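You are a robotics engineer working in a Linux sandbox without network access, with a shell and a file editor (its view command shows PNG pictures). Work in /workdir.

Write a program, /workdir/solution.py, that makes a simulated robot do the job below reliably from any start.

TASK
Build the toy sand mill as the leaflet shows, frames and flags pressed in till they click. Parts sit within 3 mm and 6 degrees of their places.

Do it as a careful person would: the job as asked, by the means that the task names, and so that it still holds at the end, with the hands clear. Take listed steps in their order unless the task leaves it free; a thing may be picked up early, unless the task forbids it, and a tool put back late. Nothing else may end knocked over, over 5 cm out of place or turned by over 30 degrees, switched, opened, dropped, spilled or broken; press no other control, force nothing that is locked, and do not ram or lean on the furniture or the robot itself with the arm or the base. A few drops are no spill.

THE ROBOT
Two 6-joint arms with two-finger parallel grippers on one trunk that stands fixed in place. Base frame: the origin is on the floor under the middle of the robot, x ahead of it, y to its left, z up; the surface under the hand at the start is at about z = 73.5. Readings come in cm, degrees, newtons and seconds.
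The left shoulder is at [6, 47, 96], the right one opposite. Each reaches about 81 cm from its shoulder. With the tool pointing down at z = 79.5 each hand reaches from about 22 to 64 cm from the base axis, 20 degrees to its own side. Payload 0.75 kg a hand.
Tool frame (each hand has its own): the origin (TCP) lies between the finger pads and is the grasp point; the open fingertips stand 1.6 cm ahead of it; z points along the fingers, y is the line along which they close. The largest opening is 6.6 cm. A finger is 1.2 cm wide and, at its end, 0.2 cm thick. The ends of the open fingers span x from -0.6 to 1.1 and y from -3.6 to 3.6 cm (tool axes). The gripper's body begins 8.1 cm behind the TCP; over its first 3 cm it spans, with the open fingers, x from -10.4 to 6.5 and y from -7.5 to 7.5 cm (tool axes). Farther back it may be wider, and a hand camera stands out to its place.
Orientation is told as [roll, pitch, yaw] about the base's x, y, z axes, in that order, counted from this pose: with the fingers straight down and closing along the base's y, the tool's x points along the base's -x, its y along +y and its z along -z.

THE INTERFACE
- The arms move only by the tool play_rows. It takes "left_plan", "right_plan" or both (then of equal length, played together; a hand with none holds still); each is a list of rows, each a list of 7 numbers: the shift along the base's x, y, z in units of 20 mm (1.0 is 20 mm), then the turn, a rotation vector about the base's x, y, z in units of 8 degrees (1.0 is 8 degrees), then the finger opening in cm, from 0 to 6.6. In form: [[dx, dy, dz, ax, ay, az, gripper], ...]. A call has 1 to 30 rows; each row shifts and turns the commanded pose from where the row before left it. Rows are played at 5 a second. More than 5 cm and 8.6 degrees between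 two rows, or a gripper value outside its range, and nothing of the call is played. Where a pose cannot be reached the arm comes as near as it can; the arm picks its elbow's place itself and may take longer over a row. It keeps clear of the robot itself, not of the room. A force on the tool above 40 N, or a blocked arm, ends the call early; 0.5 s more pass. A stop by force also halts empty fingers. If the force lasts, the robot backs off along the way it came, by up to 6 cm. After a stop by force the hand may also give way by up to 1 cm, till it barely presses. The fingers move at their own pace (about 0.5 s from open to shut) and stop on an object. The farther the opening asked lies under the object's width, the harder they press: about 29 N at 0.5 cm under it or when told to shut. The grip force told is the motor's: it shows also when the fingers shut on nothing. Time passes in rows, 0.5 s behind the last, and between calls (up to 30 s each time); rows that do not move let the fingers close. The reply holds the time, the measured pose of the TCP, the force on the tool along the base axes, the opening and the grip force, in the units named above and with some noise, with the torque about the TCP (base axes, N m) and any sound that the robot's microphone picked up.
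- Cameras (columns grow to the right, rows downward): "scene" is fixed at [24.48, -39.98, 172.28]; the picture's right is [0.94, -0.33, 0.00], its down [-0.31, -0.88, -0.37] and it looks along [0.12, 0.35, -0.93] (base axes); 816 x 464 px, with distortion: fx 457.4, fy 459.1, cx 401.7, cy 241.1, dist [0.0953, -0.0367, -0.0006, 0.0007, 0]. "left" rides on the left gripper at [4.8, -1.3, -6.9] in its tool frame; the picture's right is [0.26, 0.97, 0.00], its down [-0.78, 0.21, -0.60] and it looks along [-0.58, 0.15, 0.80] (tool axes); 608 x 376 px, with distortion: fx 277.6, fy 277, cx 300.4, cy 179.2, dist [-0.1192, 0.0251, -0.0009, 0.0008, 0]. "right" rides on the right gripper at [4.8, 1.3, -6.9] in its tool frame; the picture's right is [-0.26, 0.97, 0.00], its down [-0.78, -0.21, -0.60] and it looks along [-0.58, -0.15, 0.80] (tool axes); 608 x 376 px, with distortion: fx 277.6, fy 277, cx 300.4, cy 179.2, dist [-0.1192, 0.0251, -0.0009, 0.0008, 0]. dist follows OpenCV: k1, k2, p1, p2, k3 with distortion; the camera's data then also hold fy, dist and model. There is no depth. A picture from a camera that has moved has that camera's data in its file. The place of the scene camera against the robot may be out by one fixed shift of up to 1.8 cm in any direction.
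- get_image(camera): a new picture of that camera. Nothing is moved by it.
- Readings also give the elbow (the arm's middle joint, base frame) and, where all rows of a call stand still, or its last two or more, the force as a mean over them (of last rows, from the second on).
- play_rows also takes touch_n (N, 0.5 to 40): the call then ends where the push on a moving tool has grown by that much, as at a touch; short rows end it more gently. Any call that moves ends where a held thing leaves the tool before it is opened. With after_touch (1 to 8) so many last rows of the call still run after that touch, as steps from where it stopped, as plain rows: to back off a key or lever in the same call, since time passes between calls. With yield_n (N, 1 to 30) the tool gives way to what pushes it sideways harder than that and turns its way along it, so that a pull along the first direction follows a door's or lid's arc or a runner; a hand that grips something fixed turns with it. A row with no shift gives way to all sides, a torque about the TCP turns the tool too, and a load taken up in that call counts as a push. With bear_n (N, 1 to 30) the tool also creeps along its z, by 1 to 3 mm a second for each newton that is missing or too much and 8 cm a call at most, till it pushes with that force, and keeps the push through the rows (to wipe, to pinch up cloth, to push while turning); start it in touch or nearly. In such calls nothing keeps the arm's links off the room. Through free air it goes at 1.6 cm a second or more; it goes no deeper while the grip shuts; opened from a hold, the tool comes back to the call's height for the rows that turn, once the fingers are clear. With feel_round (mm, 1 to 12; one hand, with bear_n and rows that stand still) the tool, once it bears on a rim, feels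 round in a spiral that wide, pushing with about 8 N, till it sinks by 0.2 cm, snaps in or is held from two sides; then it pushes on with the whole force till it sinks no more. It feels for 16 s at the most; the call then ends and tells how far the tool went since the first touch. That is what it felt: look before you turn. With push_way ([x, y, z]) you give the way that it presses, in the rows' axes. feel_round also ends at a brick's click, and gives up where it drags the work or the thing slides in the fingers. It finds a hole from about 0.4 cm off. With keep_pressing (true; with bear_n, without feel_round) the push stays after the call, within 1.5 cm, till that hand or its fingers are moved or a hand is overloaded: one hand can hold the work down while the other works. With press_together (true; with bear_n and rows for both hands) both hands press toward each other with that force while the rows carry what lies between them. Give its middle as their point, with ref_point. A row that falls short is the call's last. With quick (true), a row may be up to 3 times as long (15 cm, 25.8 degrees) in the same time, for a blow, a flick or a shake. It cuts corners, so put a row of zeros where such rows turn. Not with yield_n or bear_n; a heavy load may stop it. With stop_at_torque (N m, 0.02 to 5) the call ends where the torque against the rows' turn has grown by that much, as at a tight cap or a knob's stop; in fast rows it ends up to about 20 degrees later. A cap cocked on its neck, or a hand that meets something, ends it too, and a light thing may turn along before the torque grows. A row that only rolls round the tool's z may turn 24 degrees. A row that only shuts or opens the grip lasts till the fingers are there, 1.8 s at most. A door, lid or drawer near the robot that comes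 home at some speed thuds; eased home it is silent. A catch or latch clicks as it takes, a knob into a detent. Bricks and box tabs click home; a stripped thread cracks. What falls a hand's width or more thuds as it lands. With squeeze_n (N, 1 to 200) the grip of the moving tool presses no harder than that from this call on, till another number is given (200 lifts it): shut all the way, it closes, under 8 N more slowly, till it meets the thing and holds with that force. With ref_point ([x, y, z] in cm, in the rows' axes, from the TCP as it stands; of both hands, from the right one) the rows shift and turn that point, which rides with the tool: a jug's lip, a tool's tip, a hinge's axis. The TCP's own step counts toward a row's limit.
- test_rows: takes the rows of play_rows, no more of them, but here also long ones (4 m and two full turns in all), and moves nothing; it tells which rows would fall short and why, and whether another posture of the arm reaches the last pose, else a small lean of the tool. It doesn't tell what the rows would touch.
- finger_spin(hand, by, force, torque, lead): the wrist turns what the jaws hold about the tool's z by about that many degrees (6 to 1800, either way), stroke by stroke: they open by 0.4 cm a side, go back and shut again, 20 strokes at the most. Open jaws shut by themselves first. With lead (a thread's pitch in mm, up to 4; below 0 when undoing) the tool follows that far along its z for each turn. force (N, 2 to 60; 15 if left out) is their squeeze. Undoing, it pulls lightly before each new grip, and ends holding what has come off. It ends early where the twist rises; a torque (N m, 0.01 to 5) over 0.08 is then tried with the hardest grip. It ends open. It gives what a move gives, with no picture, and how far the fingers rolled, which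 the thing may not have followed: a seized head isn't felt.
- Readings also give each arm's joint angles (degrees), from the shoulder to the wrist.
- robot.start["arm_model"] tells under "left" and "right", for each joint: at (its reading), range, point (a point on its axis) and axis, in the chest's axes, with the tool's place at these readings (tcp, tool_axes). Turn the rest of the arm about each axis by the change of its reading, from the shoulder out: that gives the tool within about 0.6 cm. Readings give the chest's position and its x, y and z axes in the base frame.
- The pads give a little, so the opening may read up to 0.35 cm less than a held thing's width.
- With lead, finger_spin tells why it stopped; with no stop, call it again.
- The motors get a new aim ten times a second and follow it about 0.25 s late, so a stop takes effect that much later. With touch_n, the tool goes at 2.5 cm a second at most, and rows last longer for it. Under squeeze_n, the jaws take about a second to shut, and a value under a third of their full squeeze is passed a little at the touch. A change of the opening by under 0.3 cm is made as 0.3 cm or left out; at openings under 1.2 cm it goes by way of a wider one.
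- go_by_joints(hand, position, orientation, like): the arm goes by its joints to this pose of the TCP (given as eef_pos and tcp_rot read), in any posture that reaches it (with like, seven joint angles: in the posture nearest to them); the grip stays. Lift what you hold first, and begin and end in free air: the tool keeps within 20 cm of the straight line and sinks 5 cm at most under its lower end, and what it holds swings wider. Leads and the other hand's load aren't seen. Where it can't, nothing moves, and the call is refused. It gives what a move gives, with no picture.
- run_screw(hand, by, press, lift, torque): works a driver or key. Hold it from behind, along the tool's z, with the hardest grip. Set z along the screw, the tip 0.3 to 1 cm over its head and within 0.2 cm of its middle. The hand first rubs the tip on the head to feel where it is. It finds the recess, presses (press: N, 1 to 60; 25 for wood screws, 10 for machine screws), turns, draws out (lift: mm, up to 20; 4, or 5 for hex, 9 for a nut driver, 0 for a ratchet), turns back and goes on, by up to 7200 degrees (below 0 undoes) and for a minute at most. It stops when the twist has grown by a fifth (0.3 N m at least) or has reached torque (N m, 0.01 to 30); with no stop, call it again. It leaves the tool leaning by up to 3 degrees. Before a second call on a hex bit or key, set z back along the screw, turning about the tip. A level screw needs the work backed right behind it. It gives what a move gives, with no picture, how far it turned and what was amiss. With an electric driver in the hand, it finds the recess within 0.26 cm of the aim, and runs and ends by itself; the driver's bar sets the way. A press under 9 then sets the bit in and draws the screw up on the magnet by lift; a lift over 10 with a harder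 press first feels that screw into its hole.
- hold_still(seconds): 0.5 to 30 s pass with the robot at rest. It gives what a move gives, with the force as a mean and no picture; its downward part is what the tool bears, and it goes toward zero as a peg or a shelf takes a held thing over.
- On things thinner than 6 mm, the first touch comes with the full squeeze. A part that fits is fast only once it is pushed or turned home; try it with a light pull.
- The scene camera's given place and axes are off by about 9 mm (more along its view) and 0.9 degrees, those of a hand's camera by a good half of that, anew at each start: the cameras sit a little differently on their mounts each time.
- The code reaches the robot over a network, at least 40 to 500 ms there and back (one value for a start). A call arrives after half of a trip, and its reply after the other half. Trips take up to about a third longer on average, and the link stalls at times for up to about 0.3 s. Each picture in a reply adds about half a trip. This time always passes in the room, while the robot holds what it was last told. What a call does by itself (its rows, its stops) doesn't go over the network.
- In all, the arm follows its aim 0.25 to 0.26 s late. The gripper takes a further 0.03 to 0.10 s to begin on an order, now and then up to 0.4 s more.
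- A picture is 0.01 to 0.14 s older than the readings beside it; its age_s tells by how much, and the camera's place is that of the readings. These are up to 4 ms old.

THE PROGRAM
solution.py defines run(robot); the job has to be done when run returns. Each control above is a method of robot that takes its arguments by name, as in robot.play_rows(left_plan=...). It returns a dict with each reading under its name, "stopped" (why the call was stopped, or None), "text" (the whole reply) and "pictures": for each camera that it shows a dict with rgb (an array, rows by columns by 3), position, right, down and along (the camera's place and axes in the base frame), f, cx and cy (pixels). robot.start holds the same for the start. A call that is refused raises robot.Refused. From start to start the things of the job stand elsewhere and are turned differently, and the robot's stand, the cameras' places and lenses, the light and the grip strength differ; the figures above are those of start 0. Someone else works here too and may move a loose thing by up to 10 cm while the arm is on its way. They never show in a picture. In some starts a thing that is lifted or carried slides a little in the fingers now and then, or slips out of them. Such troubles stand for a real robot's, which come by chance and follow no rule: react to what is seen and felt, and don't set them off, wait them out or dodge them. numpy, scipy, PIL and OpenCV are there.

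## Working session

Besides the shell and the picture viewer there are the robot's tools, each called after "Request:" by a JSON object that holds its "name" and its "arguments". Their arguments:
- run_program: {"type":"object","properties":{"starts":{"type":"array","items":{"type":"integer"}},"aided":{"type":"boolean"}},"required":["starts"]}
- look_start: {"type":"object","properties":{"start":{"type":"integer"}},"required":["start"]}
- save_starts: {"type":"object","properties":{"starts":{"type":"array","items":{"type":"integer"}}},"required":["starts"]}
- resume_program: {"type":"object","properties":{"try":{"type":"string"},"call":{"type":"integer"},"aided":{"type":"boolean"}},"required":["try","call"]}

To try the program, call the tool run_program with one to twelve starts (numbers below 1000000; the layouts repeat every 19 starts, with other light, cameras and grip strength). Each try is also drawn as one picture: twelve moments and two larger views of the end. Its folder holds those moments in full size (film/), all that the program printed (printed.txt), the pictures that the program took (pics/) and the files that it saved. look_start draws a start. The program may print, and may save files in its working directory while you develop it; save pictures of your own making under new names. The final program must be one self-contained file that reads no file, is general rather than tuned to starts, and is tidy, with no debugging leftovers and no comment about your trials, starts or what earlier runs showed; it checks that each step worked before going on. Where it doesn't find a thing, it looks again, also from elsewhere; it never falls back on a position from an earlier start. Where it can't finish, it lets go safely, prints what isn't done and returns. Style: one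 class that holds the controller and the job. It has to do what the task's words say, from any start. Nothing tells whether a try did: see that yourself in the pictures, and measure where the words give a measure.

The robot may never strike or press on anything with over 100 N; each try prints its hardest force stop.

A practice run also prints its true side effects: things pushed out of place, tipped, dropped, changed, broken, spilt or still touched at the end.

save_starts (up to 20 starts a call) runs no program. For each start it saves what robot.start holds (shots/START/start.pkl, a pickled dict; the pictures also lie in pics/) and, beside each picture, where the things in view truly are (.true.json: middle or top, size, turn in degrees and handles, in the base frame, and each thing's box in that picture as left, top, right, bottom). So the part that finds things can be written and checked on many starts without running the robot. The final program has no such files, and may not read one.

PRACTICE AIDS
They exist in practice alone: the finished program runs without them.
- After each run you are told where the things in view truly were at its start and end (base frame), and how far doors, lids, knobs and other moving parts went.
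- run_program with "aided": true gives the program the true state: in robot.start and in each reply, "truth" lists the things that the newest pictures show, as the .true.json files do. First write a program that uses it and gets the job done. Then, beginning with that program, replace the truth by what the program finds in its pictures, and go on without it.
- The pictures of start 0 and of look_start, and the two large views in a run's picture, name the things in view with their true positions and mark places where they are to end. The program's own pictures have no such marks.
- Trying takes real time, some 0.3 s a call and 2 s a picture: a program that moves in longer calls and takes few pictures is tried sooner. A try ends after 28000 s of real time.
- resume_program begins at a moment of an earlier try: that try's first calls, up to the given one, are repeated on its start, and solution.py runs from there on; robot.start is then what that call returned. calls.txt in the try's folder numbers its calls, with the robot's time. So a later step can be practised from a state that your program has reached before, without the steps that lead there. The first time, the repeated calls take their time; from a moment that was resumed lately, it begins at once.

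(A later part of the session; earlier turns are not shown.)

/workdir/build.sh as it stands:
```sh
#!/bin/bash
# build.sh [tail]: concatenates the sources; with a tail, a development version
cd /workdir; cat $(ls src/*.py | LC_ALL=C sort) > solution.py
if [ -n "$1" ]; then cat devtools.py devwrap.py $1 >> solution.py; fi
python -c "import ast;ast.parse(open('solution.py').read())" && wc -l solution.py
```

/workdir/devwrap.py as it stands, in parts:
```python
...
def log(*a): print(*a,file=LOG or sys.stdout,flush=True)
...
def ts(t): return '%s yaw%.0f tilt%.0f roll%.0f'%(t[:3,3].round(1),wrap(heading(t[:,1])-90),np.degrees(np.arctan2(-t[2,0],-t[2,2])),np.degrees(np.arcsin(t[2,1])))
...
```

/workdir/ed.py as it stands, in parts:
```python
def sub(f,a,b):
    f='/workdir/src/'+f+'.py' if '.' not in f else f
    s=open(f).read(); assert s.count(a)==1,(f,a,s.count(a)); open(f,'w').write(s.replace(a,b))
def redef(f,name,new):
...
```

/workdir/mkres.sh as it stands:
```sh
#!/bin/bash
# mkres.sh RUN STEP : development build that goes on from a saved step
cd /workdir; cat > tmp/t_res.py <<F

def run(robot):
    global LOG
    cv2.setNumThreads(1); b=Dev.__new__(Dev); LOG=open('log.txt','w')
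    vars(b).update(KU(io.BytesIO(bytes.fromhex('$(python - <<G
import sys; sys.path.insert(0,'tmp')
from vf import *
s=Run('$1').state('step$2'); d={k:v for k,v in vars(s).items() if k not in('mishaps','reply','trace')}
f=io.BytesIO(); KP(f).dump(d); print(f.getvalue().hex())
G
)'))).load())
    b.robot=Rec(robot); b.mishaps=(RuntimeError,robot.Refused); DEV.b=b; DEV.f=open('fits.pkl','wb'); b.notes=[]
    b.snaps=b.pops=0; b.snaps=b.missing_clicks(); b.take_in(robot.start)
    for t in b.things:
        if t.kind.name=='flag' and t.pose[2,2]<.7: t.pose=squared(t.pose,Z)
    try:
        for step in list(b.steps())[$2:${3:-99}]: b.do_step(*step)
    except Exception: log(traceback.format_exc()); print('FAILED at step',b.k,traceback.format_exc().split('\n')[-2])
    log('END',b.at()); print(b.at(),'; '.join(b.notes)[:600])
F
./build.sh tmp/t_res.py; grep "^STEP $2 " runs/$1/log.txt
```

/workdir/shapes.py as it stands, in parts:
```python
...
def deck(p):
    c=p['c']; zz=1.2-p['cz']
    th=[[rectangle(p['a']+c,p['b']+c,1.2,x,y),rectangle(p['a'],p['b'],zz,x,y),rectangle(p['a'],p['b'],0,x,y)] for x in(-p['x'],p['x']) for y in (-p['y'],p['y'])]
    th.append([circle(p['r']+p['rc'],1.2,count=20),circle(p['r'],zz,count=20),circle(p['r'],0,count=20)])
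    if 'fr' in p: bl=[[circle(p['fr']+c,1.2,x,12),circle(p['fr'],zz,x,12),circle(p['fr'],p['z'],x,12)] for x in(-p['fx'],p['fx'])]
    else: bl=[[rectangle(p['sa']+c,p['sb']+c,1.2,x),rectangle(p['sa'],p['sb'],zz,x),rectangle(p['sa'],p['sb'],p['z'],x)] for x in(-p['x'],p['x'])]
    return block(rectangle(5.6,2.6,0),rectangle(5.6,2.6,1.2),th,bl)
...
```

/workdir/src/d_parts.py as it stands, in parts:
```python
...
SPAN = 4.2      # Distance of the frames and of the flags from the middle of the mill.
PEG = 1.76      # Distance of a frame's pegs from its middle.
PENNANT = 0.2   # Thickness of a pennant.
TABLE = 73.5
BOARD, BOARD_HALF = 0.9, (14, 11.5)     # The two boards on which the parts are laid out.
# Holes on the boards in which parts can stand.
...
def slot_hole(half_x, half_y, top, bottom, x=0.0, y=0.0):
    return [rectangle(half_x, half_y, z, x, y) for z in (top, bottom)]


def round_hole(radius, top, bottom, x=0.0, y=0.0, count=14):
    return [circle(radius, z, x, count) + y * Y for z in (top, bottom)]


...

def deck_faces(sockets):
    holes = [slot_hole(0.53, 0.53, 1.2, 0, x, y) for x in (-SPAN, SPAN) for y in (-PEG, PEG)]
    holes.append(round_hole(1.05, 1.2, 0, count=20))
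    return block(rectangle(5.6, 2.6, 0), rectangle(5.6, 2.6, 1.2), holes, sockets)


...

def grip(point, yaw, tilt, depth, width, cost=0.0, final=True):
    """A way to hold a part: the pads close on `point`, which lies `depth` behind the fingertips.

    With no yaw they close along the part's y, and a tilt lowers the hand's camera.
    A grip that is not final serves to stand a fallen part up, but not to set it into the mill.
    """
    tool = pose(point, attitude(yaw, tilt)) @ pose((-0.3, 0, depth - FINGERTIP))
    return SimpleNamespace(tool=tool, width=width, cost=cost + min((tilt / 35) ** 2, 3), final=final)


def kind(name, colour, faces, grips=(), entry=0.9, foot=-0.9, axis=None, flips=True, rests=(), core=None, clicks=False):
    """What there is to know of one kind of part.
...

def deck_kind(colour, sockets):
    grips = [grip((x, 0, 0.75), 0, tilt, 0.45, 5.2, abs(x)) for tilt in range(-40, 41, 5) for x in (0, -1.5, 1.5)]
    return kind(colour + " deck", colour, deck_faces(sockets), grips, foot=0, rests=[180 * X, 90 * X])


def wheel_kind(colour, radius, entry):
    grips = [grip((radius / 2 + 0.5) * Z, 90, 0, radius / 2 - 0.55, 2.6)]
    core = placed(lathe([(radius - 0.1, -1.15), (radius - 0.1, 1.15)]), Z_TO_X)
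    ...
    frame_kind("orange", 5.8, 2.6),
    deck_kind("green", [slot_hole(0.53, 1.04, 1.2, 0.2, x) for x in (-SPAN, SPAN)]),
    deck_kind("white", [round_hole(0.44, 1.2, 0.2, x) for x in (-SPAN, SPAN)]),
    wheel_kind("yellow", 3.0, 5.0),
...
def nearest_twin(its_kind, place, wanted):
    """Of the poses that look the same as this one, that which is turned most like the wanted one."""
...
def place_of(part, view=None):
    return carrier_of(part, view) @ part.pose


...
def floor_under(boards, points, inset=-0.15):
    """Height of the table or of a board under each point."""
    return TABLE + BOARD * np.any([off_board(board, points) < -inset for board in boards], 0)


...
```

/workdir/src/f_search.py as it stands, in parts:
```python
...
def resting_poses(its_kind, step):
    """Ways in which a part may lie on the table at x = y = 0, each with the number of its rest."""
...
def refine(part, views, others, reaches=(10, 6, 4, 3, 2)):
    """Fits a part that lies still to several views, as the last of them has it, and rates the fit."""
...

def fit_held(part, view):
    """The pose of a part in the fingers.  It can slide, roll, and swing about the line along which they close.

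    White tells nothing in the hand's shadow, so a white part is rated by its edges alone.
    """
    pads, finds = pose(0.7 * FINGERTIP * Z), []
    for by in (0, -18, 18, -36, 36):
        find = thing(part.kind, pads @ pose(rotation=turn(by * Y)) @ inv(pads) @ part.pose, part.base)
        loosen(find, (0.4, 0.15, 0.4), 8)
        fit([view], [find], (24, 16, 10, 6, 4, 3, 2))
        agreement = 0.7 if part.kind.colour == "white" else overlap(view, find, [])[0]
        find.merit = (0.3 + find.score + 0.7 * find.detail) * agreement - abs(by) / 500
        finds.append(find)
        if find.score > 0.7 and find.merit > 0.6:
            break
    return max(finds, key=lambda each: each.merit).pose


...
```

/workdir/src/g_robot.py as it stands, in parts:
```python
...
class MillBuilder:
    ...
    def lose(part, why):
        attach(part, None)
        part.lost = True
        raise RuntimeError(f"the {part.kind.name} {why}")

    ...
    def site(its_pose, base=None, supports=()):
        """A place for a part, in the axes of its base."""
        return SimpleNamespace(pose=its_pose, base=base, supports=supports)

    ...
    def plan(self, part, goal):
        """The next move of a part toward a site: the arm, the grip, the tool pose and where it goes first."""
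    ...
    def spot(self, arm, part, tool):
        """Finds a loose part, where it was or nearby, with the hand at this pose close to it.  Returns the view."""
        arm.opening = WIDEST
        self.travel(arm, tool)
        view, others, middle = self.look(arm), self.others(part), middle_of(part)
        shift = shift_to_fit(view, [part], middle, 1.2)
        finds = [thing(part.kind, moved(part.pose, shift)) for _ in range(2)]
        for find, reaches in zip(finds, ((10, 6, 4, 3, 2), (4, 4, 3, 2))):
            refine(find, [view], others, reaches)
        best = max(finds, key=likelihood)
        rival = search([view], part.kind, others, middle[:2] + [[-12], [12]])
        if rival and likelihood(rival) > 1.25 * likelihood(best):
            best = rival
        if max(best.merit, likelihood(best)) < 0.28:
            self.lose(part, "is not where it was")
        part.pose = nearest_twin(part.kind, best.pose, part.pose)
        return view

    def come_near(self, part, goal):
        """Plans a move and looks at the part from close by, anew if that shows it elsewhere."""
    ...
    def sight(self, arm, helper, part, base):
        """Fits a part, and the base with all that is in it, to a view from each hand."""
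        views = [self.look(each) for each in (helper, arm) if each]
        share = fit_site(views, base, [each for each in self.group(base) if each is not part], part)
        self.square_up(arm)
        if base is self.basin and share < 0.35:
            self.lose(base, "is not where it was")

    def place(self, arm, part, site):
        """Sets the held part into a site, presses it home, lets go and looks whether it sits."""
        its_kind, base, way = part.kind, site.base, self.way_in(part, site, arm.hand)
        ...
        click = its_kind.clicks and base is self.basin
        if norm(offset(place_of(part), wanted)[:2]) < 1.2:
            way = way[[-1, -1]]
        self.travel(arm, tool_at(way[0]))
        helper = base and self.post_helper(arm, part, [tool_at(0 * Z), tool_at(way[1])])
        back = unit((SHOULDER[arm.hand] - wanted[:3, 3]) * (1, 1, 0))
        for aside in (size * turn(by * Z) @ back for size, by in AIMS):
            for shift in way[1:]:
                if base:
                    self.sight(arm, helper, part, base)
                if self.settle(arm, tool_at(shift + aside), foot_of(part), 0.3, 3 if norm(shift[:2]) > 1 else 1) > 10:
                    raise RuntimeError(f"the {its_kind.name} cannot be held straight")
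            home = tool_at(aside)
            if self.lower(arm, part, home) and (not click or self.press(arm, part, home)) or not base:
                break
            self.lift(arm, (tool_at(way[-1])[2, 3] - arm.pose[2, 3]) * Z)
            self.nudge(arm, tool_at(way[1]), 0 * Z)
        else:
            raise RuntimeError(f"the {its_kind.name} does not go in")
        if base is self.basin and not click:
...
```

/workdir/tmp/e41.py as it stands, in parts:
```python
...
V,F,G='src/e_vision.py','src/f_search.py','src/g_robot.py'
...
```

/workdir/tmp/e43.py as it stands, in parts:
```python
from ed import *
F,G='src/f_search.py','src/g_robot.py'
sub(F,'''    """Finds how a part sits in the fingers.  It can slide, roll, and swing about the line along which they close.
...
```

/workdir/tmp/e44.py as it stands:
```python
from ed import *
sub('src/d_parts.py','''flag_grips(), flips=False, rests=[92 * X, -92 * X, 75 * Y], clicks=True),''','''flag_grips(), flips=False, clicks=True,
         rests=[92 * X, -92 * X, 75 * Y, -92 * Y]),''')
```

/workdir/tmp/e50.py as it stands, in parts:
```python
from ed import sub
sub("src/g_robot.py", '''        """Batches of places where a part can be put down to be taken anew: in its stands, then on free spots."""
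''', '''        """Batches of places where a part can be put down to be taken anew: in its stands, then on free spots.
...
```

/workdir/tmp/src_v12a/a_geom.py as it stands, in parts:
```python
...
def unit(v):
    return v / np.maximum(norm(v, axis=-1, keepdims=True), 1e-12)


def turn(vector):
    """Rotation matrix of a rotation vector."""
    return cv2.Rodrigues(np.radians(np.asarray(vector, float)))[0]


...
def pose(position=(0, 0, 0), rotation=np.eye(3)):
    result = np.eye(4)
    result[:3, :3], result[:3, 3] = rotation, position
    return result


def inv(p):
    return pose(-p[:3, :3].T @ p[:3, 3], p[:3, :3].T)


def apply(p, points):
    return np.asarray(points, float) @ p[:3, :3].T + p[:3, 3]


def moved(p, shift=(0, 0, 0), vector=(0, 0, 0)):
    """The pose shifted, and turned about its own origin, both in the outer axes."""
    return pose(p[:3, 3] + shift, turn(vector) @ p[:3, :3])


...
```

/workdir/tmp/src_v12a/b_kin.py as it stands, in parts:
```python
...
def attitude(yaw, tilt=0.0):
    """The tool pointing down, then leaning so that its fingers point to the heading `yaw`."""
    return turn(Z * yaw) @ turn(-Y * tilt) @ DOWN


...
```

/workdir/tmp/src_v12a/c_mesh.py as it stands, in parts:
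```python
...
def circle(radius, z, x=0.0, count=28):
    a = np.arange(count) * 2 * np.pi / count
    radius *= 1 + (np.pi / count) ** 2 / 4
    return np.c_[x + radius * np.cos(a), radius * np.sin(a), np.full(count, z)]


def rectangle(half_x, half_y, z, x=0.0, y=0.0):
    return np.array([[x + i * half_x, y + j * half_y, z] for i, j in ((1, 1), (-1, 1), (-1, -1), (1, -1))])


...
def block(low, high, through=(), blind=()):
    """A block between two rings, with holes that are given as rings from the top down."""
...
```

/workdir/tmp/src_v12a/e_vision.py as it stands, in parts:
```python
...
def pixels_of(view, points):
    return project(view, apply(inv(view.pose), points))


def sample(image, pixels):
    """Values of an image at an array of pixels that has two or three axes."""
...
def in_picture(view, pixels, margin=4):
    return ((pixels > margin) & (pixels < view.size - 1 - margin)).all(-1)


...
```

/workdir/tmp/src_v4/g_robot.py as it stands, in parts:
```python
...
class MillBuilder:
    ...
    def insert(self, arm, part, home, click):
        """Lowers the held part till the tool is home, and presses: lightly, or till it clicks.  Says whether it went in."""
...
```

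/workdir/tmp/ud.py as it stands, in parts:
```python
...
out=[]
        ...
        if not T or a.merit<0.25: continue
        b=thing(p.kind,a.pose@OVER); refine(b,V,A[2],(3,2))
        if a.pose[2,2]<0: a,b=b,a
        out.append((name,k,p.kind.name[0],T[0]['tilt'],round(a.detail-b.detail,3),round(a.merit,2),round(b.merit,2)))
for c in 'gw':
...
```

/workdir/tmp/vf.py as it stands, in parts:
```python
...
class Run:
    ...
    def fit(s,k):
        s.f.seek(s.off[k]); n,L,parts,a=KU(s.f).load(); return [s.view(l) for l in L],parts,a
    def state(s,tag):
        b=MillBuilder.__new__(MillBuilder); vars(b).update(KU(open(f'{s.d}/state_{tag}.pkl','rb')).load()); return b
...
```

```bash
cd /workdir && python - <<'EOF'
s=open('tmp/ud.py').read()
s=s.replace("""        out.append((name,k,p.kind.name[0],T[0]['tilt'],round(a.detail-b.detail,3)""","""        v=V[0]; rings=np.array([np.vstack([circle(r_,1.2,x,12) for r_ in (0.15,0.4,0.7)]) for x in (-SPAN,SPAN)])
        px=pixels_of(v,apply(a.pose,rings)); g=sample(v.image,px).mean(-1); lo,hi=np.percentile(g,(10,85),axis=1)
        c=(1-lo/hi)*in_picture(v,px).all(1)
        out.append((name,k,p.kind.name[0],T[0]['tilt'],round(float(c.max()),2)""")
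s=s.replace("; refine(b,V,A[2],(3,2))","; b.merit=0")
open('tmp/ud.py','w').write(s)
EOF
(python tmp/ud.py 27 28 31 > tmp/ud1.txt 2>&1 & python tmp/ud.py 24 25 32; wait); cat tmp/ud1.txt; sed -n 1,62p src/e_vision.py
```

```text
g 1 35 [0.61, 0.65, 0.66, 0.67, 0.67, 0.7, 0.7, 0.71, 0.71, 0.71, 0.72, 0.72, 0.73, 0.73, 0.73, 0.74, 0.74, 0.74, 0.74, 0.74, 0.75, 0.75, 0.75, 0.75, 0.75, 0.76, 0.76, 0.76, 0.78, 0.78, 0.79, 0.8, 0.8, 0.8, 0.83]
    [('024_start26', 32, 0.79), ('025_start64', 47, 0.77), ('025_start60', 46, 0.85)]
g 0 0 []
    []
w 1 32 [0.65, 0.67, 0.68, 0.69, 0.7, 0.7, 0.7, 0.71, 0.71, 0.71, 0.71, 0.72, 0.72, 0.72, 0.73, 0.73, 0.73, 0.73, 0.74, 0.74, 0.74, 0.75, 0.75, 0.75, 0.75, 0.75, 0.76, 0.76, 0.77, 0.78, 0.79, 0.8]
    [('032_start219', 146, 0.52), ('025_start64', 83, 0.64), ('025_start63', 86, 0.46)]
w 0 2 [0.05, 0.09]
    [('032_start219', 152, 0.65), ('032_start219', 150, 0.58)]
g 1 41 [0.61, 0.64, 0.67, 0.68, 0.68, 0.69, 0.69, 0.7, 0.7, 0.71, 0.71, 0.72, 0.73, 0.73, 0.73, 0.74, 0.74, 0.74, 0.74, 0.75, 0.75, 0.75, 0.75, 0.75, 0.76, 0.76, 0.76, 0.77, 0.77, 0.77, 0.77, 0.78, 0.79, 0.79, 0.79, 0.8, 0.8, 0.81, 0.81, 0.82, 0.84]
    [('028_start117', 50, 0.87), ('028_start121', 90, 0.72), ('028_start127', 46, 0.76)]
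g 0 0 []
    []
w 1 86 [0.66, 0.69, 0.69, 0.7, 0.7, 0.7, 0.7, 0.71, 0.71, 0.71, 0.71, 0.71, 0.71, 0.71, 0.71, 0.72, 0.72, 0.72, 0.72, 0.72, 0.72, 0.72, 0.72, 0.73, 0.73, 0.73, 0.73, 0.73, 0.73, 0.73, 0.73, 0.74, 0.74, 0.74, 0.74, 0.74, 0.74, 0.74, 0.74, 0.74, 0.74, 0.74, 0.75, 0.75, 0.75, 0.75, 0.75, 0.75, 0.75, 0.75, 0.75, 0.75, 0.75, 0.75, 0.75, 0.75, 0.76, 0.76, 0.76, 0.76, 0.77, 0.77, 0.77, 0.77, 0.77, 0.77, 0.77, 0.77, 0.78, 0.78, 0.79, 0.79, 0.79, 0.79, 0.79, 0.79, 0.79, 0.79, 0.79, 0.79, 0.79, 0.79, 0.8, 0.8, 0.82, 0.82]
    [('028_start121', 133, 0.64), ('027_start115', 78, 0.48), ('027_start62', 92, 0.44)]
w 0 0 []
    []
# ------------------------------------------------------------------------------------ vision

# Hue, its tolerance and the least saturation of each plastic, after white balance.
HUES = {"pink": (333, 14, 0.22), "red": (358, 11, 0.40), "orange": (19, 6.5, 0.55), "yellow": (48, 8.5, 0.52),
        "blue": (219, 14, 0.38), "purple": (272, 22, 0.28), "wood": (31, 11, 0.22)}
# The same for glossy faces, which take on some of the colour of what they mirror.
GLEAMS = {"pink": (330, 45, 0.2), "red": (346, 24, 0.3), "orange": (26, 16, 0.62), "yellow": (55, 13, 0.42),
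          "purple": (282, 38, 0.2)}
ALIKE = {"pink": ("pink", "red"), "red": ("pink", "red")}
PLASTICS = "pink", "red", "orange", "yellow", "green", "blue", "purple"


def soft(value, width):
    return np.clip(0.5 + value / width, 0, 1)


def white_of(rgb):
    """Colour of the brightest neutral surfaces in a picture."""
    pixels = cv2.blur(rgb, (3, 3))[::2, ::2].reshape(-1, 3).astype(np.float32)
    pixels = pixels[pixels.min(1) > 0.72 * pixels.max(1)]
    pixels = pixels[pixels.max(1) < 253]
    return np.median(pixels[pixels[:, 0] >= np.percentile(pixels[:, 0], 88)], 0)


def make_view(picture, white, camera_pose):
    """A white-balanced picture with its lens and its pose.  Large black areas are hands, and blocked."""
    image = picture["rgb"].astype(np.float32) / white.astype(np.float32)
    view = SimpleNamespace(
        image=image, hsv=cv2.cvtColor(cv2.GaussianBlur(image, (0, 0), 0.7), cv2.COLOR_RGB2HSV), masks={},
        pose=camera_pose, stiffness=None, size=np.array(image.shape[1::-1]),
        focal=np.array([picture["f"], picture.get("fy", picture["f"])]),
        centre=np.array([picture["cx"], picture["cy"]]), lens=np.array(picture.get("dist", np.zeros(5)), float))
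    black = (colour_mask(view, "black") > 0.5) & (view.hsv[..., 1] < 0.45)
    view.blocked = cv2.dilate(cv2.erode(black.astype(np.float32), np.ones((7, 7))), np.ones((9, 9)))
    return view


def finger_pixels(view, tool, width):
    """The pixels that a hand's fingers cover."""
    canvas = np.zeros_like(view.blocked)
    for side in (-1, 1):
        rings = [apply(inv(view.pose) @ tool, finger_ring(back, side, width)) for back in range(8)]
        for corners in map(np.vstack, zip(rings, rings[1:])):
            if corners[:, 2].min() > 1:
                cv2.fillConvexPoly(canvas, cv2.convexHull(np.round(project(view, corners)).astype(np.int32)), 1)
    return canvas


def add_hands(view, own, tools, widths):
    """Blocks all fingers in a view.  What they hide is known in depth, so only their outline is unsure."""
    pixels = {hand: finger_pixels(view, tools[hand], widths[hand]) for hand in SIDE}
    inner = [cv2.erode(pixels[hand], np.ones((7, 7) if hand == own else (9, 9))) for hand in SIDE]
    view.blocked = np.maximum(view.blocked, cv2.dilate(np.maximum(*pixels.values()), np.ones((5, 5))))
    view.unsure = view.blocked * (1 - np.maximum(*inner))
    view.screens = [screen_of(finger_mesh(widths[hand], (7.6, 5.5, 0)), inv(view.pose) @ tools[hand])
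                    for hand in SIDE if pixels[hand].any()]
    view.tools, view.widths = tools, widths


def hue_mask(view, middle, tolerance, least):
    hue, saturation, value = cv2.split(view.hsv)
    return (soft(tolerance - np.abs(wrap(hue - middle)), 3) * soft(saturation - least, 0.12)
```

```bash
cd /workdir && cp -r src tmp/src_v12a && cat > tmp/e51.py <<'EOF'
from ed import sub, redef
P,F,G="src/d_parts.py","src/f_search.py","src/g_robot.py"
sub(P,'''PENNANT = 0.2   # Thickness of a pennant.
''','''PENNANT = 0.2   # Thickness of a pennant.
DECK = 1.2      # Thickness of a deck.
''')
redef(P,"deck_faces",'''def deck_faces(sockets):
    holes = [slot_hole(0.53, 0.53, DECK, 0, x, y) for x in (-SPAN, SPAN) for y in (-PEG, PEG)]
    holes.append(round_hole(1.05, DECK, 0, count=20))
    return block(rectangle(5.6, 2.6, 0), rectangle(5.6, 2.6, DECK), holes, sockets)
''')
sub(P,"def grip(point, yaw, tilt, depth, width, cost=0.0, final=True):","def grip(point, yaw, tilt, depth, width, cost=0.0, final=True, roll=0):")
sub(P,"With no yaw they close along the part's y,","With no yaw and no roll they close along the part's y,")
sub(P,"tool = pose(point, attitude(yaw, tilt)) @","tool = pose(point, turn(roll * X) @ attitude(yaw, tilt)) @")
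redef(P,"deck_kind",'''def deck_kind(colour, sockets):
    """A deck that has fallen on its top or on its edge is stood on end, and then laid down the right way."""
    grips = [grip((x, 0, 0.75), 0, tilt, 0.45, 5.2, abs(x)) for tilt in range(-40, 41, 5) for x in (0, -1.5, 1.5)]
    grips += [grip(point, 0, tilt, 0.45, width, 2, False, roll) for tilt in (-55, -45, -35, 35, 45, 55)
              for point, width, roll in ((0.75 * Z, 5.2, 0), (0.45 * Z, 5.2, 180), ((0, -1.6, 0.6), DECK, 90))]
    return kind(colour + " deck", colour, deck_faces(sockets), grips, foot=0, rests=[180 * X, 90 * X, 89 * Y])
''')
sub(P,"slot_hole(0.53, 1.04, 1.2, 0.2, x)","slot_hole(0.53, 1.04, DECK, 0.2, x)")
sub(P,"round_hole(0.44, 1.2, 0.2, x)","round_hole(0.44, DECK, 0.2, x)")
sub(F,'''def fit_held(part, view):''','''def check_face(part, views):
    """Turns the pose of a deck over if the face in sight is not the one that it says.  Only the top has sockets."""
    votes = 0
    for view, x in product(views, (-SPAN, SPAN)) if part.kind.name.endswith("deck") else ():
        way = unit(apply(inv(place_of(part)), view.pose[:3, 3]) - (x, 0, DECK / 2))
        disc = np.vstack([circle(radius, DECK * (way[2] > 0), x, 12) for radius in (0.15, 0.4, 0.7)])
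        pixels = pixels_of(view, apply(place_of(part), disc))
        if abs(way[2]) > 0.55 and in_picture(view, pixels).all() and not sample(view.blocked, pixels).any():
            dark, light = np.percentile(sample(view.image, pixels).mean(1), (10, 85))
            votes += 1 if (dark < 0.7 * light) == (way[2] > 0) else -1
    if votes < 0:
        part.pose = part.pose @ pose(DECK * Z, turn(180 * X))


def fit_held(part, view):''')
sub(G,'''        part.pose = nearest_twin(part.kind, best.pose, part.pose)
        return view
''','''        part.pose = nearest_twin(part.kind, best.pose, part.pose)
        check_face(part, [view])
        return view
''')
sub(G,'''            self.lose(base, "is not where it was")

    def place(''','''            self.lose(base, "is not where it was")
        return views

    def place(''')
sub(G,'''"""Fits a part, and the base with all that is in it, to a view from each hand."""''','''"""Fits a part, and the base with all that is in it, to a view from each hand.  Returns the views."""''')
sub(G,'''        if base:
            self.sight(arm, helper, part, base)

    def lower(''','''        if base:
            check_face(part, self.sight(arm, helper, part, base))

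    def lower(''')
EOF
PYTHONPATH=. python tmp/e51.py && cat dev.py | head -20 && cat > tmp/ud2.py <<'EOF'
import sys; sys.path.insert(0,'tmp')
from vf import *
cv2.setNumThreads(1)
out=[]
for d in sorted(glob.glob('runs/0*/fits.pkl')):
    name=d.split('/')[1]
    if int(name[:3]) not in map(int,sys.argv[1:]): continue
    Ls=open(f'runs/{name}/log.txt').read().split('\n')
    ks=[int(a.split()[0][4:]) for a,b in zip(Ls,Ls[1:]) if a.startswith('  fit#') and ' deck  s' in a and '| base' in a and b.startswith(' placed')]
    if not ks: continue
    r=Run(name)
    for k in ks:
        V,P,A=r.fit(k); fit(V,P,*A); part=P[-1]; o=[]
        for view,x in product(V,(-SPAN,SPAN)):
            way = unit(apply(inv(place_of(part)), view.pose[:3, 3]) - (x, 0, DECK / 2))
            disc = np.vstack([circle(radius, DECK * (way[2] > 0), x, 12) for radius in (0.15, 0.4, 0.7)])
            pixels = pixels_of(view, apply(place_of(part), disc))
            if in_picture(view, pixels).all() and not sample(view.blocked, pixels).any():
                dark, light = np.percentile(sample(view.image, pixels).mean(1), (10, 85)); o.append((round(float(way[2]),2),round(float(1-dark/light),2)))
        b=part.pose; check_face(part,V); out.append((name,k,part.kind.name[0],o,part.pose is not b))
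for c in 'gw':
    O=[x for x in out if x[2]==c]; print(c,len(O),'flipped',[(x[0],x[1],x[3]) for x in O if x[4]],'no vote',sum(not any(w>.55 for w,_ in x[3]) for x in O))
    A=np.array([y for x in O if not x[4] for y in x[3]])
    for lo in (0,.2,.3,.4,.55,.7,.85):
        s=A[(A[:,0]>=lo)&(A[:,0]<lo+.15),1]
        if len(s): print('  ',lo,len(s),np.sort(s)[:5],np.median(s))
EOF
(python tmp/ud2.py 27 28 31 > tmp/ud1.txt 2>&1 & python tmp/ud2.py 25 32; wait); cat tmp/ud1.txt
```

```text
import glob,pickle,json,sys,time,os
for _f in sorted(glob.glob('/workdir/src/*.py')): exec(compile(open(_f).read(),_f,'exec'))
exec(open('/workdir/devtools.py').read())
g 20 flipped [] no vote 0
   0.2 4 [0.6  0.62 0.66 0.68] 0.64
   0.3 8 [0.6  0.62 0.66 0.68 0.8 ] 0.74
   0.4 30 [0.8  0.81 0.84 0.85 0.86] 0.91
   0.55 6 [0.73 0.76 0.78 0.78 0.86] 0.78
   0.7 11 [0.68 0.69 0.7  0.71 0.72] 0.72
   0.85 9 [0.66 0.67 0.68 0.68 0.69] 0.69
w 18 flipped [('032_start219', 186, [(0.33, 0.06), (0.38, 0.03), (0.84, 0.04)])] no vote 5
   0.2 12 [0.41 0.45 0.45 0.46 0.49] 0.505
   0.3 24 [0.41 0.42 0.45 0.45 0.46] 0.51
   0.4 11 [0.6  0.6  0.65 0.67 0.68] 0.73
   0.55 6 [0.69 0.72 0.72 0.72 0.73] 0.72
   0.7 8 [0.7  0.72 0.72 0.72 0.72] 0.72
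   0.85 1 [0.65] 0.65
g 25 flipped [] no vote 0
   0.2 1 [0.77] 0.77
   0.3 2 [0.77 0.9 ] 0.835
   0.4 47 [0.83 0.86 0.86 0.86 0.87] 0.92
   0.55 4 [0.75 0.78 0.79 0.86] 0.785
   0.7 16 [0.68 0.68 0.69 0.69 0.7 ] 0.71
   0.85 7 [0.65 0.66 0.68 0.7  0.71] 0.7
w 24 flipped [] no vote 9
   0.2 17 [0.06 0.35 0.35 0.4  0.41] 0.5
   0.3 32 [0.06 0.26 0.35 0.35 0.4 ] 0.52
   0.4 17 [0.55 0.6  0.63 0.63 0.67] 0.72
   0.55 4 [0.33 0.7  0.71 0.71] 0.705
   0.7 9 [0.71 0.71 0.72 0.72 0.72] 0.72
   0.85 7 [0.49 0.58 0.58 0.62 0.62] 0.62
```

```bash
cd /workdir && cat >> tmp/ud2.py <<'EOF'
print([x[:4] for x in out if any(c<0.34 for w,c in x[3])])
EOF
python tmp/ud2.py 27 28 31 | tail -1
```

```text
[('027_start62', 107, 'w', [(0.35, 0.26), (0.31, 0.06), (0.65, 0.33)])]
```

```bash
cd /workdir && S=420 C=2 python tmp/vf.py 027_start62 107
```

```text
107 white deck 0.41 [35.13 -9.67 91.21] [ -0.2  -0.4 135.9]
```

View /workdir/tmp/m.png

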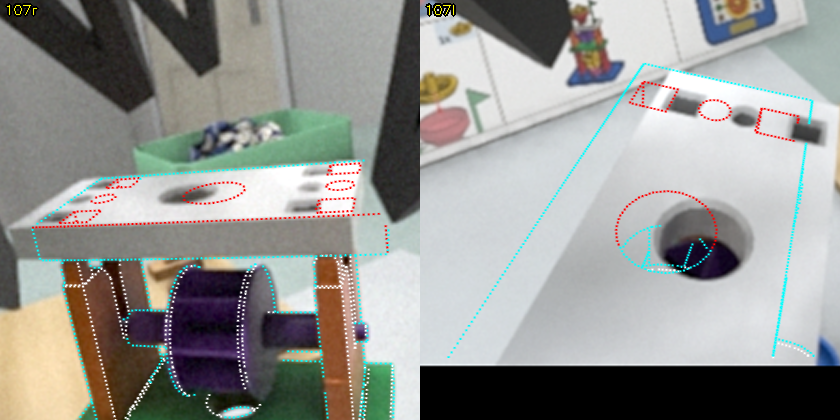

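```bash
cd /workdir && cat > tmp/e52.py <<'EOF'
from ed import sub, redef
F="src/f_search.py"
redef(F,"check_face",'''def check_face(part, views):
    """Turns the pose of a deck over if the face in sight is not the one that it says.  Only the top has sockets."""
    tops, sockets = [], []
    for view, x in product(views, (-SPAN, SPAN)) if part.kind.name.endswith("deck") else ():
        way = unit(apply(inv(place_of(part)), view.pose[:3, 3]) - (x, 0, DECK / 2))
        disc = np.vstack([circle(radius, DECK * (way[2] > 0), x, 12) for radius in (0.15, 0.4, 0.7)])
        pixels = pixels_of(view, apply(place_of(part), disc))
        if abs(way[2]) > 0.3 and in_picture(view, pixels).all() and not sample(view.blocked, pixels).any():
            dark, light = np.percentile(sample(view.image, pixels).mean(1), (10, 85))
            tops.append(way[2] > 0)
            sockets.append(dark < 0.78 * light)
    if any(tops) != any(sockets):
        part.pose = part.pose @ pose(DECK * Z, turn(180 * X))
''')
EOF
PYTHONPATH=. python tmp/e52.py && ls runs/032_start219/state_plan3* && cat > tmp/pl.py <<'EOF'
import sys; sys.path.insert(0,'tmp')
from vf import *
cv2.setNumThreads(1)
r=Run('032_start219'); b=r.state('plan378')
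part=next(t for t in b.things if t.kind.name=='white deck')
goal=b.site(pose((0,0,16.6)),b.basin,[t for t in b.things if t.kind.name=='orange frame'])
def go(p):
    part.pose=p; b.bad_poses=[]; o=[]
    for k in range(5):
        t=time.process_time()
        try: arm,g,tool,site=b.plan(part,goal)
        except RuntimeError as e: o.append('NOPLAN'); break
        o.append('%s %s w%.1f -> %s cpu%.0f'%(arm.hand[0],ts(tool),g.width,'GOAL' if site is goal else '%s up%s'%(site.pose[:2,3].round(),site.pose[2,:3].round()),time.process_time()-t))
        if site is goal: break
        part.pose=site.pose
    print(' | '.join(o),flush=True)
go(part.pose@pose(DECK*Z,turn(180*X)))
rng=np.random.default_rng(int(sys.argv[1]))
for k in range(int(sys.argv[2])):
    rest=(1,1,1,2)[k%4]; P=[p for n,p in resting_poses(part.kind,7) if n==rest]; p=P[rng.integers(len(P))]
    spot=np.array([rng.uniform(28,40),rng.uniform(20,38),0]); spot[2]=floor_under(b.boards,spot[None])[0]-TABLE
    print(rest,spot.round(),end=' '); go(moved(p,spot))
EOF
(python tmp/pl.py 1 8 > tmp/ud1.txt 2>&1 & python tmp/pl.py 0 8; wait); cat tmp/ud1.txt
```

```text
runs/032_start219/state_plan310.pkl
runs/032_start219/state_plan354.pkl
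runs/032_start219/state_plan378.pkl
l [43.3 38.3 76.5] yaw-67 tilt-32 roll5 w5.2 -> [35. 28.] up[-1.  0.  0.] cpu5 | l [35.9 28.9 80.4] yaw45 tilt-54 roll0 w5.2 -> GOAL cpu1
1 [31. 21.  1.] l [32.2 20.3 75.8] yaw-26 tilt-45 roll0 w5.2 -> [31. 23.] up[-1.  0.  0.] cpu4 | l [31.9 23.9 80.4] yaw45 tilt-54 roll0 w5.2 -> GOAL cpu0
1 [28. 35.  1.] l [28.6 33.7 75.8] yaw-68 tilt-45 roll-0 w5.2 -> [35. 28.] up[-1.  0.  0.] cpu3 | l [35.9 28.9 80.4] yaw45 tilt-54 roll0 w5.2 -> GOAL cpu0
1 [35. 33.  1.] l [35.7 32.2 75.8] yaw-68 tilt-45 roll-0 w5.2 -> [35. 28.] up[-1.  0.  0.] cpu3 | l [35.9 28.9 80.4] yaw45 tilt-54 roll0 w5.2 -> GOAL cpu0
2 [35. 37.  1.] NOPLAN
1 [28. 35.  1.] l [28.7 36.2 75.8] yaw49 tilt-45 roll-0 w5.2 -> [35. 28.] up[-1.  0.  0.] cpu3 | l [35.9 28.9 80.4] yaw45 tilt-54 roll0 w5.2 -> GOAL cpu0
1 [28. 33.  1.] l [29.3 32.6 75.8] yaw-33 tilt-45 roll0 w5.2 -> [34. 27.] up[-1.  0.  0.] cpu3 | l [34.9 27.9 80.4] yaw45 tilt-54 roll0 w5.2 -> GOAL cpu0
1 [38. 30.  1.] l [39.2 29.3 75.9] yaw-26 tilt-35 roll0 w5.2 -> [35. 28.] up[-1.  0.  0.] cpu3 | l [34.1 27.1 80.4] yaw-135 tilt-54 roll0 w5.2 -> GOAL cpu0
2 [32. 28.  1.] l [32.3 27.7 79.7] yaw-117 tilt35 roll0 w1.2 -> [33. 26.] up[-1.  0.  0.] cpu3 | l [33.9 26.9 80.4] yaw45 tilt-54 roll0 w5.2 -> GOAL cpu0
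l [43.3 38.3 76.5] yaw-67 tilt-32 roll5 w5.2 -> [35. 28.] up[-1.  0.  0.] cpu4 | l [35.9 28.9 80.4] yaw45 tilt-54 roll0 w5.2 -> GOAL cpu0
1 [39. 23.  1.] l [39.4 23.  76.3] yaw-96 tilt35 roll0 w5.2 -> [34. 23.] up[-1.  0.  0.] cpu3 | l [33.1 22.1 80.4] yaw-135 tilt-54 roll0 w5.2 -> GOAL cpu0
1 [39. 26.  1.] l [39.4 24.6 75.8] yaw-89 tilt-45 roll-0 w5.2 -> [35. 28.] up[-1.  0.  0.] cpu3 | l [35.9 28.9 80.4] yaw45 tilt-54 roll0 w5.2 -> GOAL cpu1
1 [38. 27.  1.] l [38.7 27.  75.9] yaw-26 tilt-35 roll0 w5.2 -> [35. 28.] up[-1.  0.  0.] cpu5 | l [34.1 27.1 80.4] yaw-135 tilt-54 roll0 w5.2 -> GOAL cpu1
2 [35. 20.  1.] l [35.7 20.6 79.4] yaw-26 tilt-35 roll0 w1.2 -> [34. 23.] up[-1.  0.  0.] cpu5 | l [34.9 22.1 80.4] yaw-45 tilt-54 roll0 w5.2 -> GOAL cpu1
1 [34. 26.  1.] l [35.3 25.5 75.9] yaw-26 tilt-35 roll0 w5.2 -> [34. 26.] up[-1.  0.  0.] cpu5 | l [33.1 25.1 80.4] yaw-135 tilt-54 roll0 w5.2 -> GOAL cpu1
1 [37. 25.  1.] l [38.2 24.7 75.8] yaw-47 tilt-45 roll0 w5.2 -> [34. 25.] up[-1.  0.  0.] cpu4 | l [34.9 25.9 80.4] yaw45 tilt-54 roll0 w5.2 -> GOAL cpu1
1 [30. 27.  1.] l [30.5 27.6 75.9] yaw21 tilt-35 roll-0 w5.2 -> [32. 25.] up[-1.  0.  0.] cpu4 | l [31.1 24.1 80.4] yaw-135 tilt-54 roll0 w5.2 -> GOAL cpu1
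2 [30. 25.  1.] l [31.5 25.  79.4] yaw-19 tilt-35 roll0 w1.2 -> [32. 25.] up[-1.  0.  0.] cpu4 | l [32.9 24.1 80.4] yaw-45 tilt-54 roll0 w5.2 -> GOAL cpu1
```

```bash
cd /workdir && sed -n '368,380p' runs/032_start219/calls.txt | cut -c1-120; grep -n "check_face" src/*.py; grep -nE "deck +s.*\| views|DROP|deck.*t1[0-9][0-9]" runs/027_start*/log.txt | grep -E "DROP" | cut -c1-90 | head -40
```

```text
368 604.9 s play_rows
369 608.3 s play_rows
370 609.5 s go_by_joints
371 611.1 s play_rows
372 614.4 s play_rows
373 616.7 s play_rows
374 617.0 s get_image
375 620.1 s play_rows
376 620.5 s get_image
377 627.1 s play_rows
378 627.4 s get_image
379 630.9 s play_rows
380 631.3 s get_image
src/f_search.py:133:def check_face(part, views):
src/g_robot.py:531:        check_face(part, [view])
src/g_robot.py:695:            check_face(part, self.sight(arm, helper, part, base))
runs/027_start112/log.txt:256:MISHAP [262 t415 cpu103] DROP1
runs/027_start112/log.txt:310:MISHAP [323 t511 cpu111] DROP5
runs/027_start112/log.txt:414:MISHAP [431 t670 cpu128] DROP4
runs/027_start113/log.txt:107:MISHAP [110 t212 cpu82] DROP0
runs/027_start113/log.txt:239:MISHAP [246 t431 cpu99] DROP1
runs/027_start113/log.txt:322:MISHAP [338 t582 cpu113] DROP1
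runs/027_start113/log.txt:657:MISHAP [687 t1171 cpu179] DROP3
runs/027_start114/log.txt:124:MISHAP [124 t207 cpu91] DROP4
runs/027_start114/log.txt:213:MISHAP [221 t342 cpu103] DROP1
runs/027_start114/log.txt:510:MISHAP [514 t721 cpu141] DROP2
runs/027_start115/log.txt:152:MISHAP [164 t254 cpu90] DROP4
runs/027_start115/log.txt:274:MISHAP [299 t439 cpu107] DROP3
runs/027_start115/log.txt:414:MISHAP [444 t638 cpu128] DROP3
runs/027_start116/log.txt:315:MISHAP [310 t550 cpu143] DROP1
runs/027_start116/log.txt:371:MISHAP [373 t662 cpu151] DROP5
runs/027_start116/log.txt:476:MISHAP [478 t829 cpu167] DROP5
runs/027_start117/log.txt:106:MISHAP [115 t189 cpu82] DROP5
runs/027_start117/log.txt:229:MISHAP [249 t376 cpu99] DROP1
runs/027_start117/log.txt:310:MISHAP [340 t516 cpu111] DROP3
runs/027_start117/log.txt:681:MISHAP [738 t1135 cpu198] DROP2
runs/027_start118/log.txt:100:MISHAP [107 t173 cpu78] DROP5
runs/027_start118/log.txt:154:MISHAP [167 t262 cpu87] DROP5
runs/027_start118/log.txt:470:MISHAP [484 t675 cpu133] DROP2
runs/027_start62/log.txt:101:MISHAP [107 t165 cpu79] DROP3
runs/027_start62/log.txt:158:MISHAP [169 t255 cpu88] DROP4
runs/027_start62/log.txt:416:MISHAP [434 t590 cpu123] DROP4
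```

```bash
cd /workdir && sed -i "s/state('step\$2')/state('\${TAG:-step\$2}')/" mkres.sh && TAG=plan378 ./mkres.sh 032_start219 8 10
```

```text
2196 solution.py
STEP 8 white deck [354 t579 cpu79]
```

Request:
{"name": "resume_program", "arguments": {"try": "032_start219", "call": 378, "aided": true}}

```text
start 219: the program ran to its end; ended at 1213 s after 284 calls; force stops 0; side effects: none; picture: runs/033_start219/film.png
truly, at the start (base frame, cm): blue mill basin middle [41.3, 5.4, 74.3], turned 19.0 degrees; pink catch cup middle [39.4, 28.1, 75.3], turned -16.0 degrees; large yellow wheel middle [30.0, -17.7, 78.1], turned -90.0 degrees; green mill deck middle [31.2, 43.1, 74.6], turned 19.0 degrees; small purple wheel middle [39.5, -17.7, 77.4], turned -90.0 degrees; white mill deck middle [47.6, 45.6, 74.1], turned 171.0 degrees; red mill funnel middle [37.6, -32.5, 76.9], turned -94.0 degrees; yellow mill sieve middle [47.8, -39.0, 74.8], turned -99.0 degrees; tall red frame middle [47.2, 36.9, 79.6], turned -91.0 degrees; tall red frame middle [47.0, 25.4, 79.6], turned -91.0 degrees; short orange frame middle [47.1, 31.1, 78.5], turned -91.0 degrees; short orange frame middle [46.8, 19.6, 78.5], turned -91.0 degrees; green flag middle [54.4, -28.8, 74.4], turned 117.0 degrees; green flag middle [34.7, -26.9, 74.8], turned 37.0 degrees; frame board middle [38.0, 28.5, 74.5], turned -91.0 degrees; wheel board middle [39.5, -22.5, 76.0], turned -90.0 degrees
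truly, at the end (base frame, cm): blue mill basin middle [34.8, 1.3, 74.3], turned -45.0 degrees; pink catch cup middle [34.8, 1.5, 74.8], turned -48.0 degrees; large yellow wheel middle [34.8, 1.5, 79.3], turned -45.0 degrees; green mill deck middle [34.8, 1.3, 83.7], turned -46.0 degrees; small purple wheel middle [34.8, 1.4, 87.2], turned -46.0 degrees; white mill deck middle [34.8, 28.5, 80.0], turned 47.0 degrees; red mill funnel middle [37.6, -32.5, 76.9], turned -94.0 degrees; yellow mill sieve middle [47.8, -39.0, 74.8], turned -99.0 degrees; tall red frame middle [37.8, -1.6, 79.1], turned -45.0 degrees; tall red frame middle [31.8, 4.3, 79.1], turned -45.0 degrees; short orange frame middle [37.7, -1.7, 87.2], turned -46.0 degrees; short orange frame middle [31.8, 4.4, 87.2], turned -46.0 degrees; green flag middle [54.4, -28.8, 74.4], turned 117.0 degrees; green flag middle [34.7, -26.9, 74.8], turned 37.0 degrees; wheel board middle [39.5, -22.5, 76.0], turned -90.0 degrees; frame board middle [38.1, 28.5, 74.5], turned -91.0 degrees
FAILED at step 8 RuntimeError: the white deck did not get to its place
[284 t1213 cpu82] 8:the white deck is not where it was; 8:no white deck was found; 8:no white deck was found; 8:no white deck was found; 8:the white deck is not where it was; 8:no white deck was found; 8:no white deck was found; 8:no white deck was found
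```

```bash
cd /workdir && grep -vE "nudge|  at " runs/033_start219/log.txt | sed 's/  */ /g' | cut -c1-170 | head -40
```

```text
STEP 8 white deck [0 t627 cpu1]
 plan [0 t627 cpu2] white deck [43.1 39.12 75.8 ] left [43. 39.1 77.1] yaw-67 tilt13 roll5 w 5.2 direct
 travel [1 t630 cpu2] l [39.1 40.7 86.2] yaw-37 tilt-0 roll0 q [ 11. 8. 120. 0. 52. -27.] err 0.1 0.2
 fit#0 white deck s0.73 n212 [ 0.09 0.02 -0.16 0.95 -4.17 0.8 ] | views [0.73]
 fit#1 white deck s0.74 n212 [ 0.09 0.02 -0.16 0.94 -4.16 0.8 ] | views [0.74]
 plan [2 t630 cpu6] white deck [43.14 39.13 75.63] left [43.3 38.3 76.7] yaw-66 tilt-32 roll9 w 5.2 via [34.58 27.58 80. ] [-34.8 84. 35.4]
 travel [3 t636 cpu6] l [38.3 41. 87.8] yaw-36 tilt-0 roll0 q [ 11. 5. 121. -0. 54. -26.] err 0.1 0.3
 fit#2 white deck s0.74 n200 [-0. 0. 0. 0.78 -0.77 0.35] | views [0.74]
 fit#3 white deck s0.73 n199 [-0. 0. 0. 0.79 -0.79 0.36] | views [0.73]
 travel [5 t639 cpu7] l [43.5 37.2 81. ] yaw-66 tilt-32 roll9 q [ 28. 34. 97. -27. 72. -22.] err 0.2 0.4
 fit#4 white deck s0.74 n501 [-0.04 -0.03 0.13 -0.72 1.77 -0.45] | views [0.79 0.7 ]
 fit#5 white deck held s0.72 n185 [ 0.09 0.1 -0.07 4.67 -0.43 4.21] | views [0.72]
 picked [15 t652 cpu7] w 5.15 [0.16 0.08 0.03 5.29 0.17 4.84]
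 travel [16 t658 cpu8] l [34.1 29. 84.3] yaw52 tilt46 roll0 q [ 57. 22. 120. -48. 66. 140.] err 0.1 0.4
 lower [24 t669 cpu8] True [0.1 0.08 0.12]
 placed [26 t673 cpu8] white deck [0.15 0.17] [34.69 27.61 80.09] [ -99.9 -41.4 -101.7] TRUE [-21.43 32.74 4.5 ] y-23 t166 basin [34.8, 1.3, 74.3] -45.0
 plan [26 t673 cpu8] white deck [35.11 28.03 80.1 ] left [36. 28.9 80.5] yaw45 tilt-54 roll-0 w 5.2 direct
 route not clear l [31.4 25.8 90.5] yaw15 tilt-0 roll0
 travel [27 t677 cpu9] l [31.4 25.8 90.5] yaw15 tilt-0 roll0 q [ 40. 2. 118. -0. 59. 55.] err 0.2 0.4
 fit#6 white deck s0.65 n92 [-0. 0. -0.16 -0.32 1.12 2.79] | views [0.65]
 fit#7 white deck s0.64 n91 [-0. 0. -0.16 -0.32 1.12 2.79] | views [0.64]
MISHAP [28 t677 cpu9] the white deck is not where it was
 travel [29 t681 cpu10] l [24.4 31.5 98.1] yaw-33 tilt-0 roll0 q [ 40. -21. 126. -0. 74. 7.] err 0.3 0.8
 travel [31 t685 cpu10] l [28.2 19.1 98.1] yaw37 tilt-0 roll0 q [ 51. 1. 104. 0. 75. 88.] err 0.2 0.0
 search white deck None
 travel [33 t690 cpu10] l [34.7 39.3 98.1] yaw-103 tilt-0 roll0 q [ 15. -10. 116. -0. 74. -88.] err 0.2 0.5
 search white deck None
 travel [36 t696 cpu10] r [26.1 11.7 90.3] yaw69 tilt25 roll0 q [72. 42. 59. -1. 54. 3.] err 0.5 0.8
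 search white deck None
 travel [38 t700 cpu10] r [33.8 9.4 90.3] yaw94 tilt25 roll0 q [ 59. 47. 50. 15. 63. -39.] err 0.3 0.2
 search white deck ('m0.16 d-0.34', array([47.86, 12.8 , 74.36]), 180)
 travel [41 t706 cpu12] r [23.4 13.5 90.3] yaw59 tilt25 roll0 q [76. 45. 55. -9. 58. 21.] err 0.4 0.8
 search white deck ('m0.14 d-0.17', array([42.55, 7.19, 79.7 ]), 89)
 travel [43 t712 cpu14] l [ 32.4 18.4 102.6] yaw0 tilt-5 roll0 q [45. 8. 86. 4. 89. 45.] err 0.1 0.4
 search white deck ('m0.14 d-0.17', array([42.55, 7.19, 79.7 ]), 89)
 route not clear l [35.5 10.8 99.5] yaw-60 tilt8 roll0
 route not clear r [ 32. -38. 103.] yaw18 tilt-0 roll0
 travel [46 t722 cpu15] l [35.5 10.8 99.5] yaw-60 tilt8 roll0 q [ 50. 16. 81. 1. 75. -10.] err 0.1 0.3
 search white deck None
 travel [48 t725 cpu16] l [ 40.3 31.1 102.6] yaw-100 tilt-5 roll0 q [ 28. 5. 91. -5. 86. -72.] err 0.3 0.7
```

```bash
cd /workdir && cat tmp/mont.py; ls runs/033_start219/pics | head -24 | tr '\n' ' '; S=420 C=2 python tmp/vf.py 033_start219 6r 6 && cp tmp/m.png tmp/m1.png; sed -n 62,100p src/e_vision.py
```

```text
import sys,cv2,numpy as np,os
run=sys.argv[1]; C=int(os.environ.get('C',3)); S=float(os.environ.get('S',0.7))
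ims=[]
for n in sys.argv[2:]:
    import glob
    f=glob.glob(f'runs/{run}/pics/{int(n):03d}_*.png')[0]
    im=cv2.imread(f); im=cv2.resize(im,None,fx=S,fy=S,interpolation=cv2.INTER_AREA)
    cv2.putText(im,os.path.basename(f),(5,15),0,0.5,(0,255,255),1); ims.append(im)
while len(ims)%C: ims.append(ims[0]*0)
cv2.imwrite('tmp/m.png',np.vstack([np.hstack(ims[i:i+C]) for i in range(0,len(ims),C)]))
422_left.json 422_left.png 424_left.json 424_left.png 426_left.json 426_left.png 429_left.json 429_left.png 438_left.json 438_left.png 452_left.json 452_left.png 454_left.json 454_left.png 456_left.json 456_left.png 458_left.json 458_left.png 461_right.json 461_right.png 463_right.json 463_right.png 466_right.json 466_right.png 6r white deck 0.65 [34.84 27.54 80.02] [-99.1 -43.3 -98.8]
6 white deck 0.65 [34.84 27.54 80.02] [-99.1 -43.3 -98.8]
    return (soft(tolerance - np.abs(wrap(hue - middle)), 3) * soft(saturation - least, 0.12)
            * soft(saturation * value - 0.08, 0.04))


def colour_mask(view, colour, pure=False):
    """How much each pixel looks like this colour, from 0 to 1.  That of white goes with the brightness."""
    if (colour, pure) not in view.masks:
        _, saturation, value = cv2.split(view.hsv)
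        if colour == "black":
            mask = soft(0.38 - value, 0.08) * soft(0.10 - saturation * value, 0.03)
        elif colour == "white":
            mask = soft(0.22 - saturation, 0.1) * np.maximum(value - 0.3, 0) / 0.6
        elif colour == "green":
            red, green, blue = cv2.split(cv2.GaussianBlur(view.image, (0, 0), 0.7) + 0.02)
            mask = (soft(0.76 - (red + blue) / 2 / green, 0.2) * soft(green / red - 0.97, 0.1)
                    * soft(green / blue - 1.15, 0.1))
        else:
            mask = hue_mask(view, *HUES[colour])
            if colour in GLEAMS and not pure:
                mask = np.maximum(mask, hue_mask(view, *GLEAMS[colour]))
        view.masks[colour, pure] = mask.astype(np.float32)
    return view.masks[colour, pure]


def project(view, points):
    """Pixels of points that are given in the camera's own axes."""
    xy = np.clip(points[..., :2] / np.maximum(points[..., 2:], 0.1), -3, 3)
    x, y = xy[..., 0], xy[..., 1]
    k1, k2, p1, p2, k3 = view.lens
    r2 = x * x + y * y
    gain = np.maximum(1 + r2 * (k1 + r2 * (k2 + r2 * k3)), 0.6)
    bent = np.stack([x * gain + 2 * p1 * x * y + p2 * (r2 + 2 * x * x),
                     y * gain + 2 * p2 * x * y + p1 * (r2 + 2 * y * y)], -1)
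    return bent * view.focal + view.centre


def pixels_of(view, points):
    return project(view, apply(inv(view.pose), points))
```

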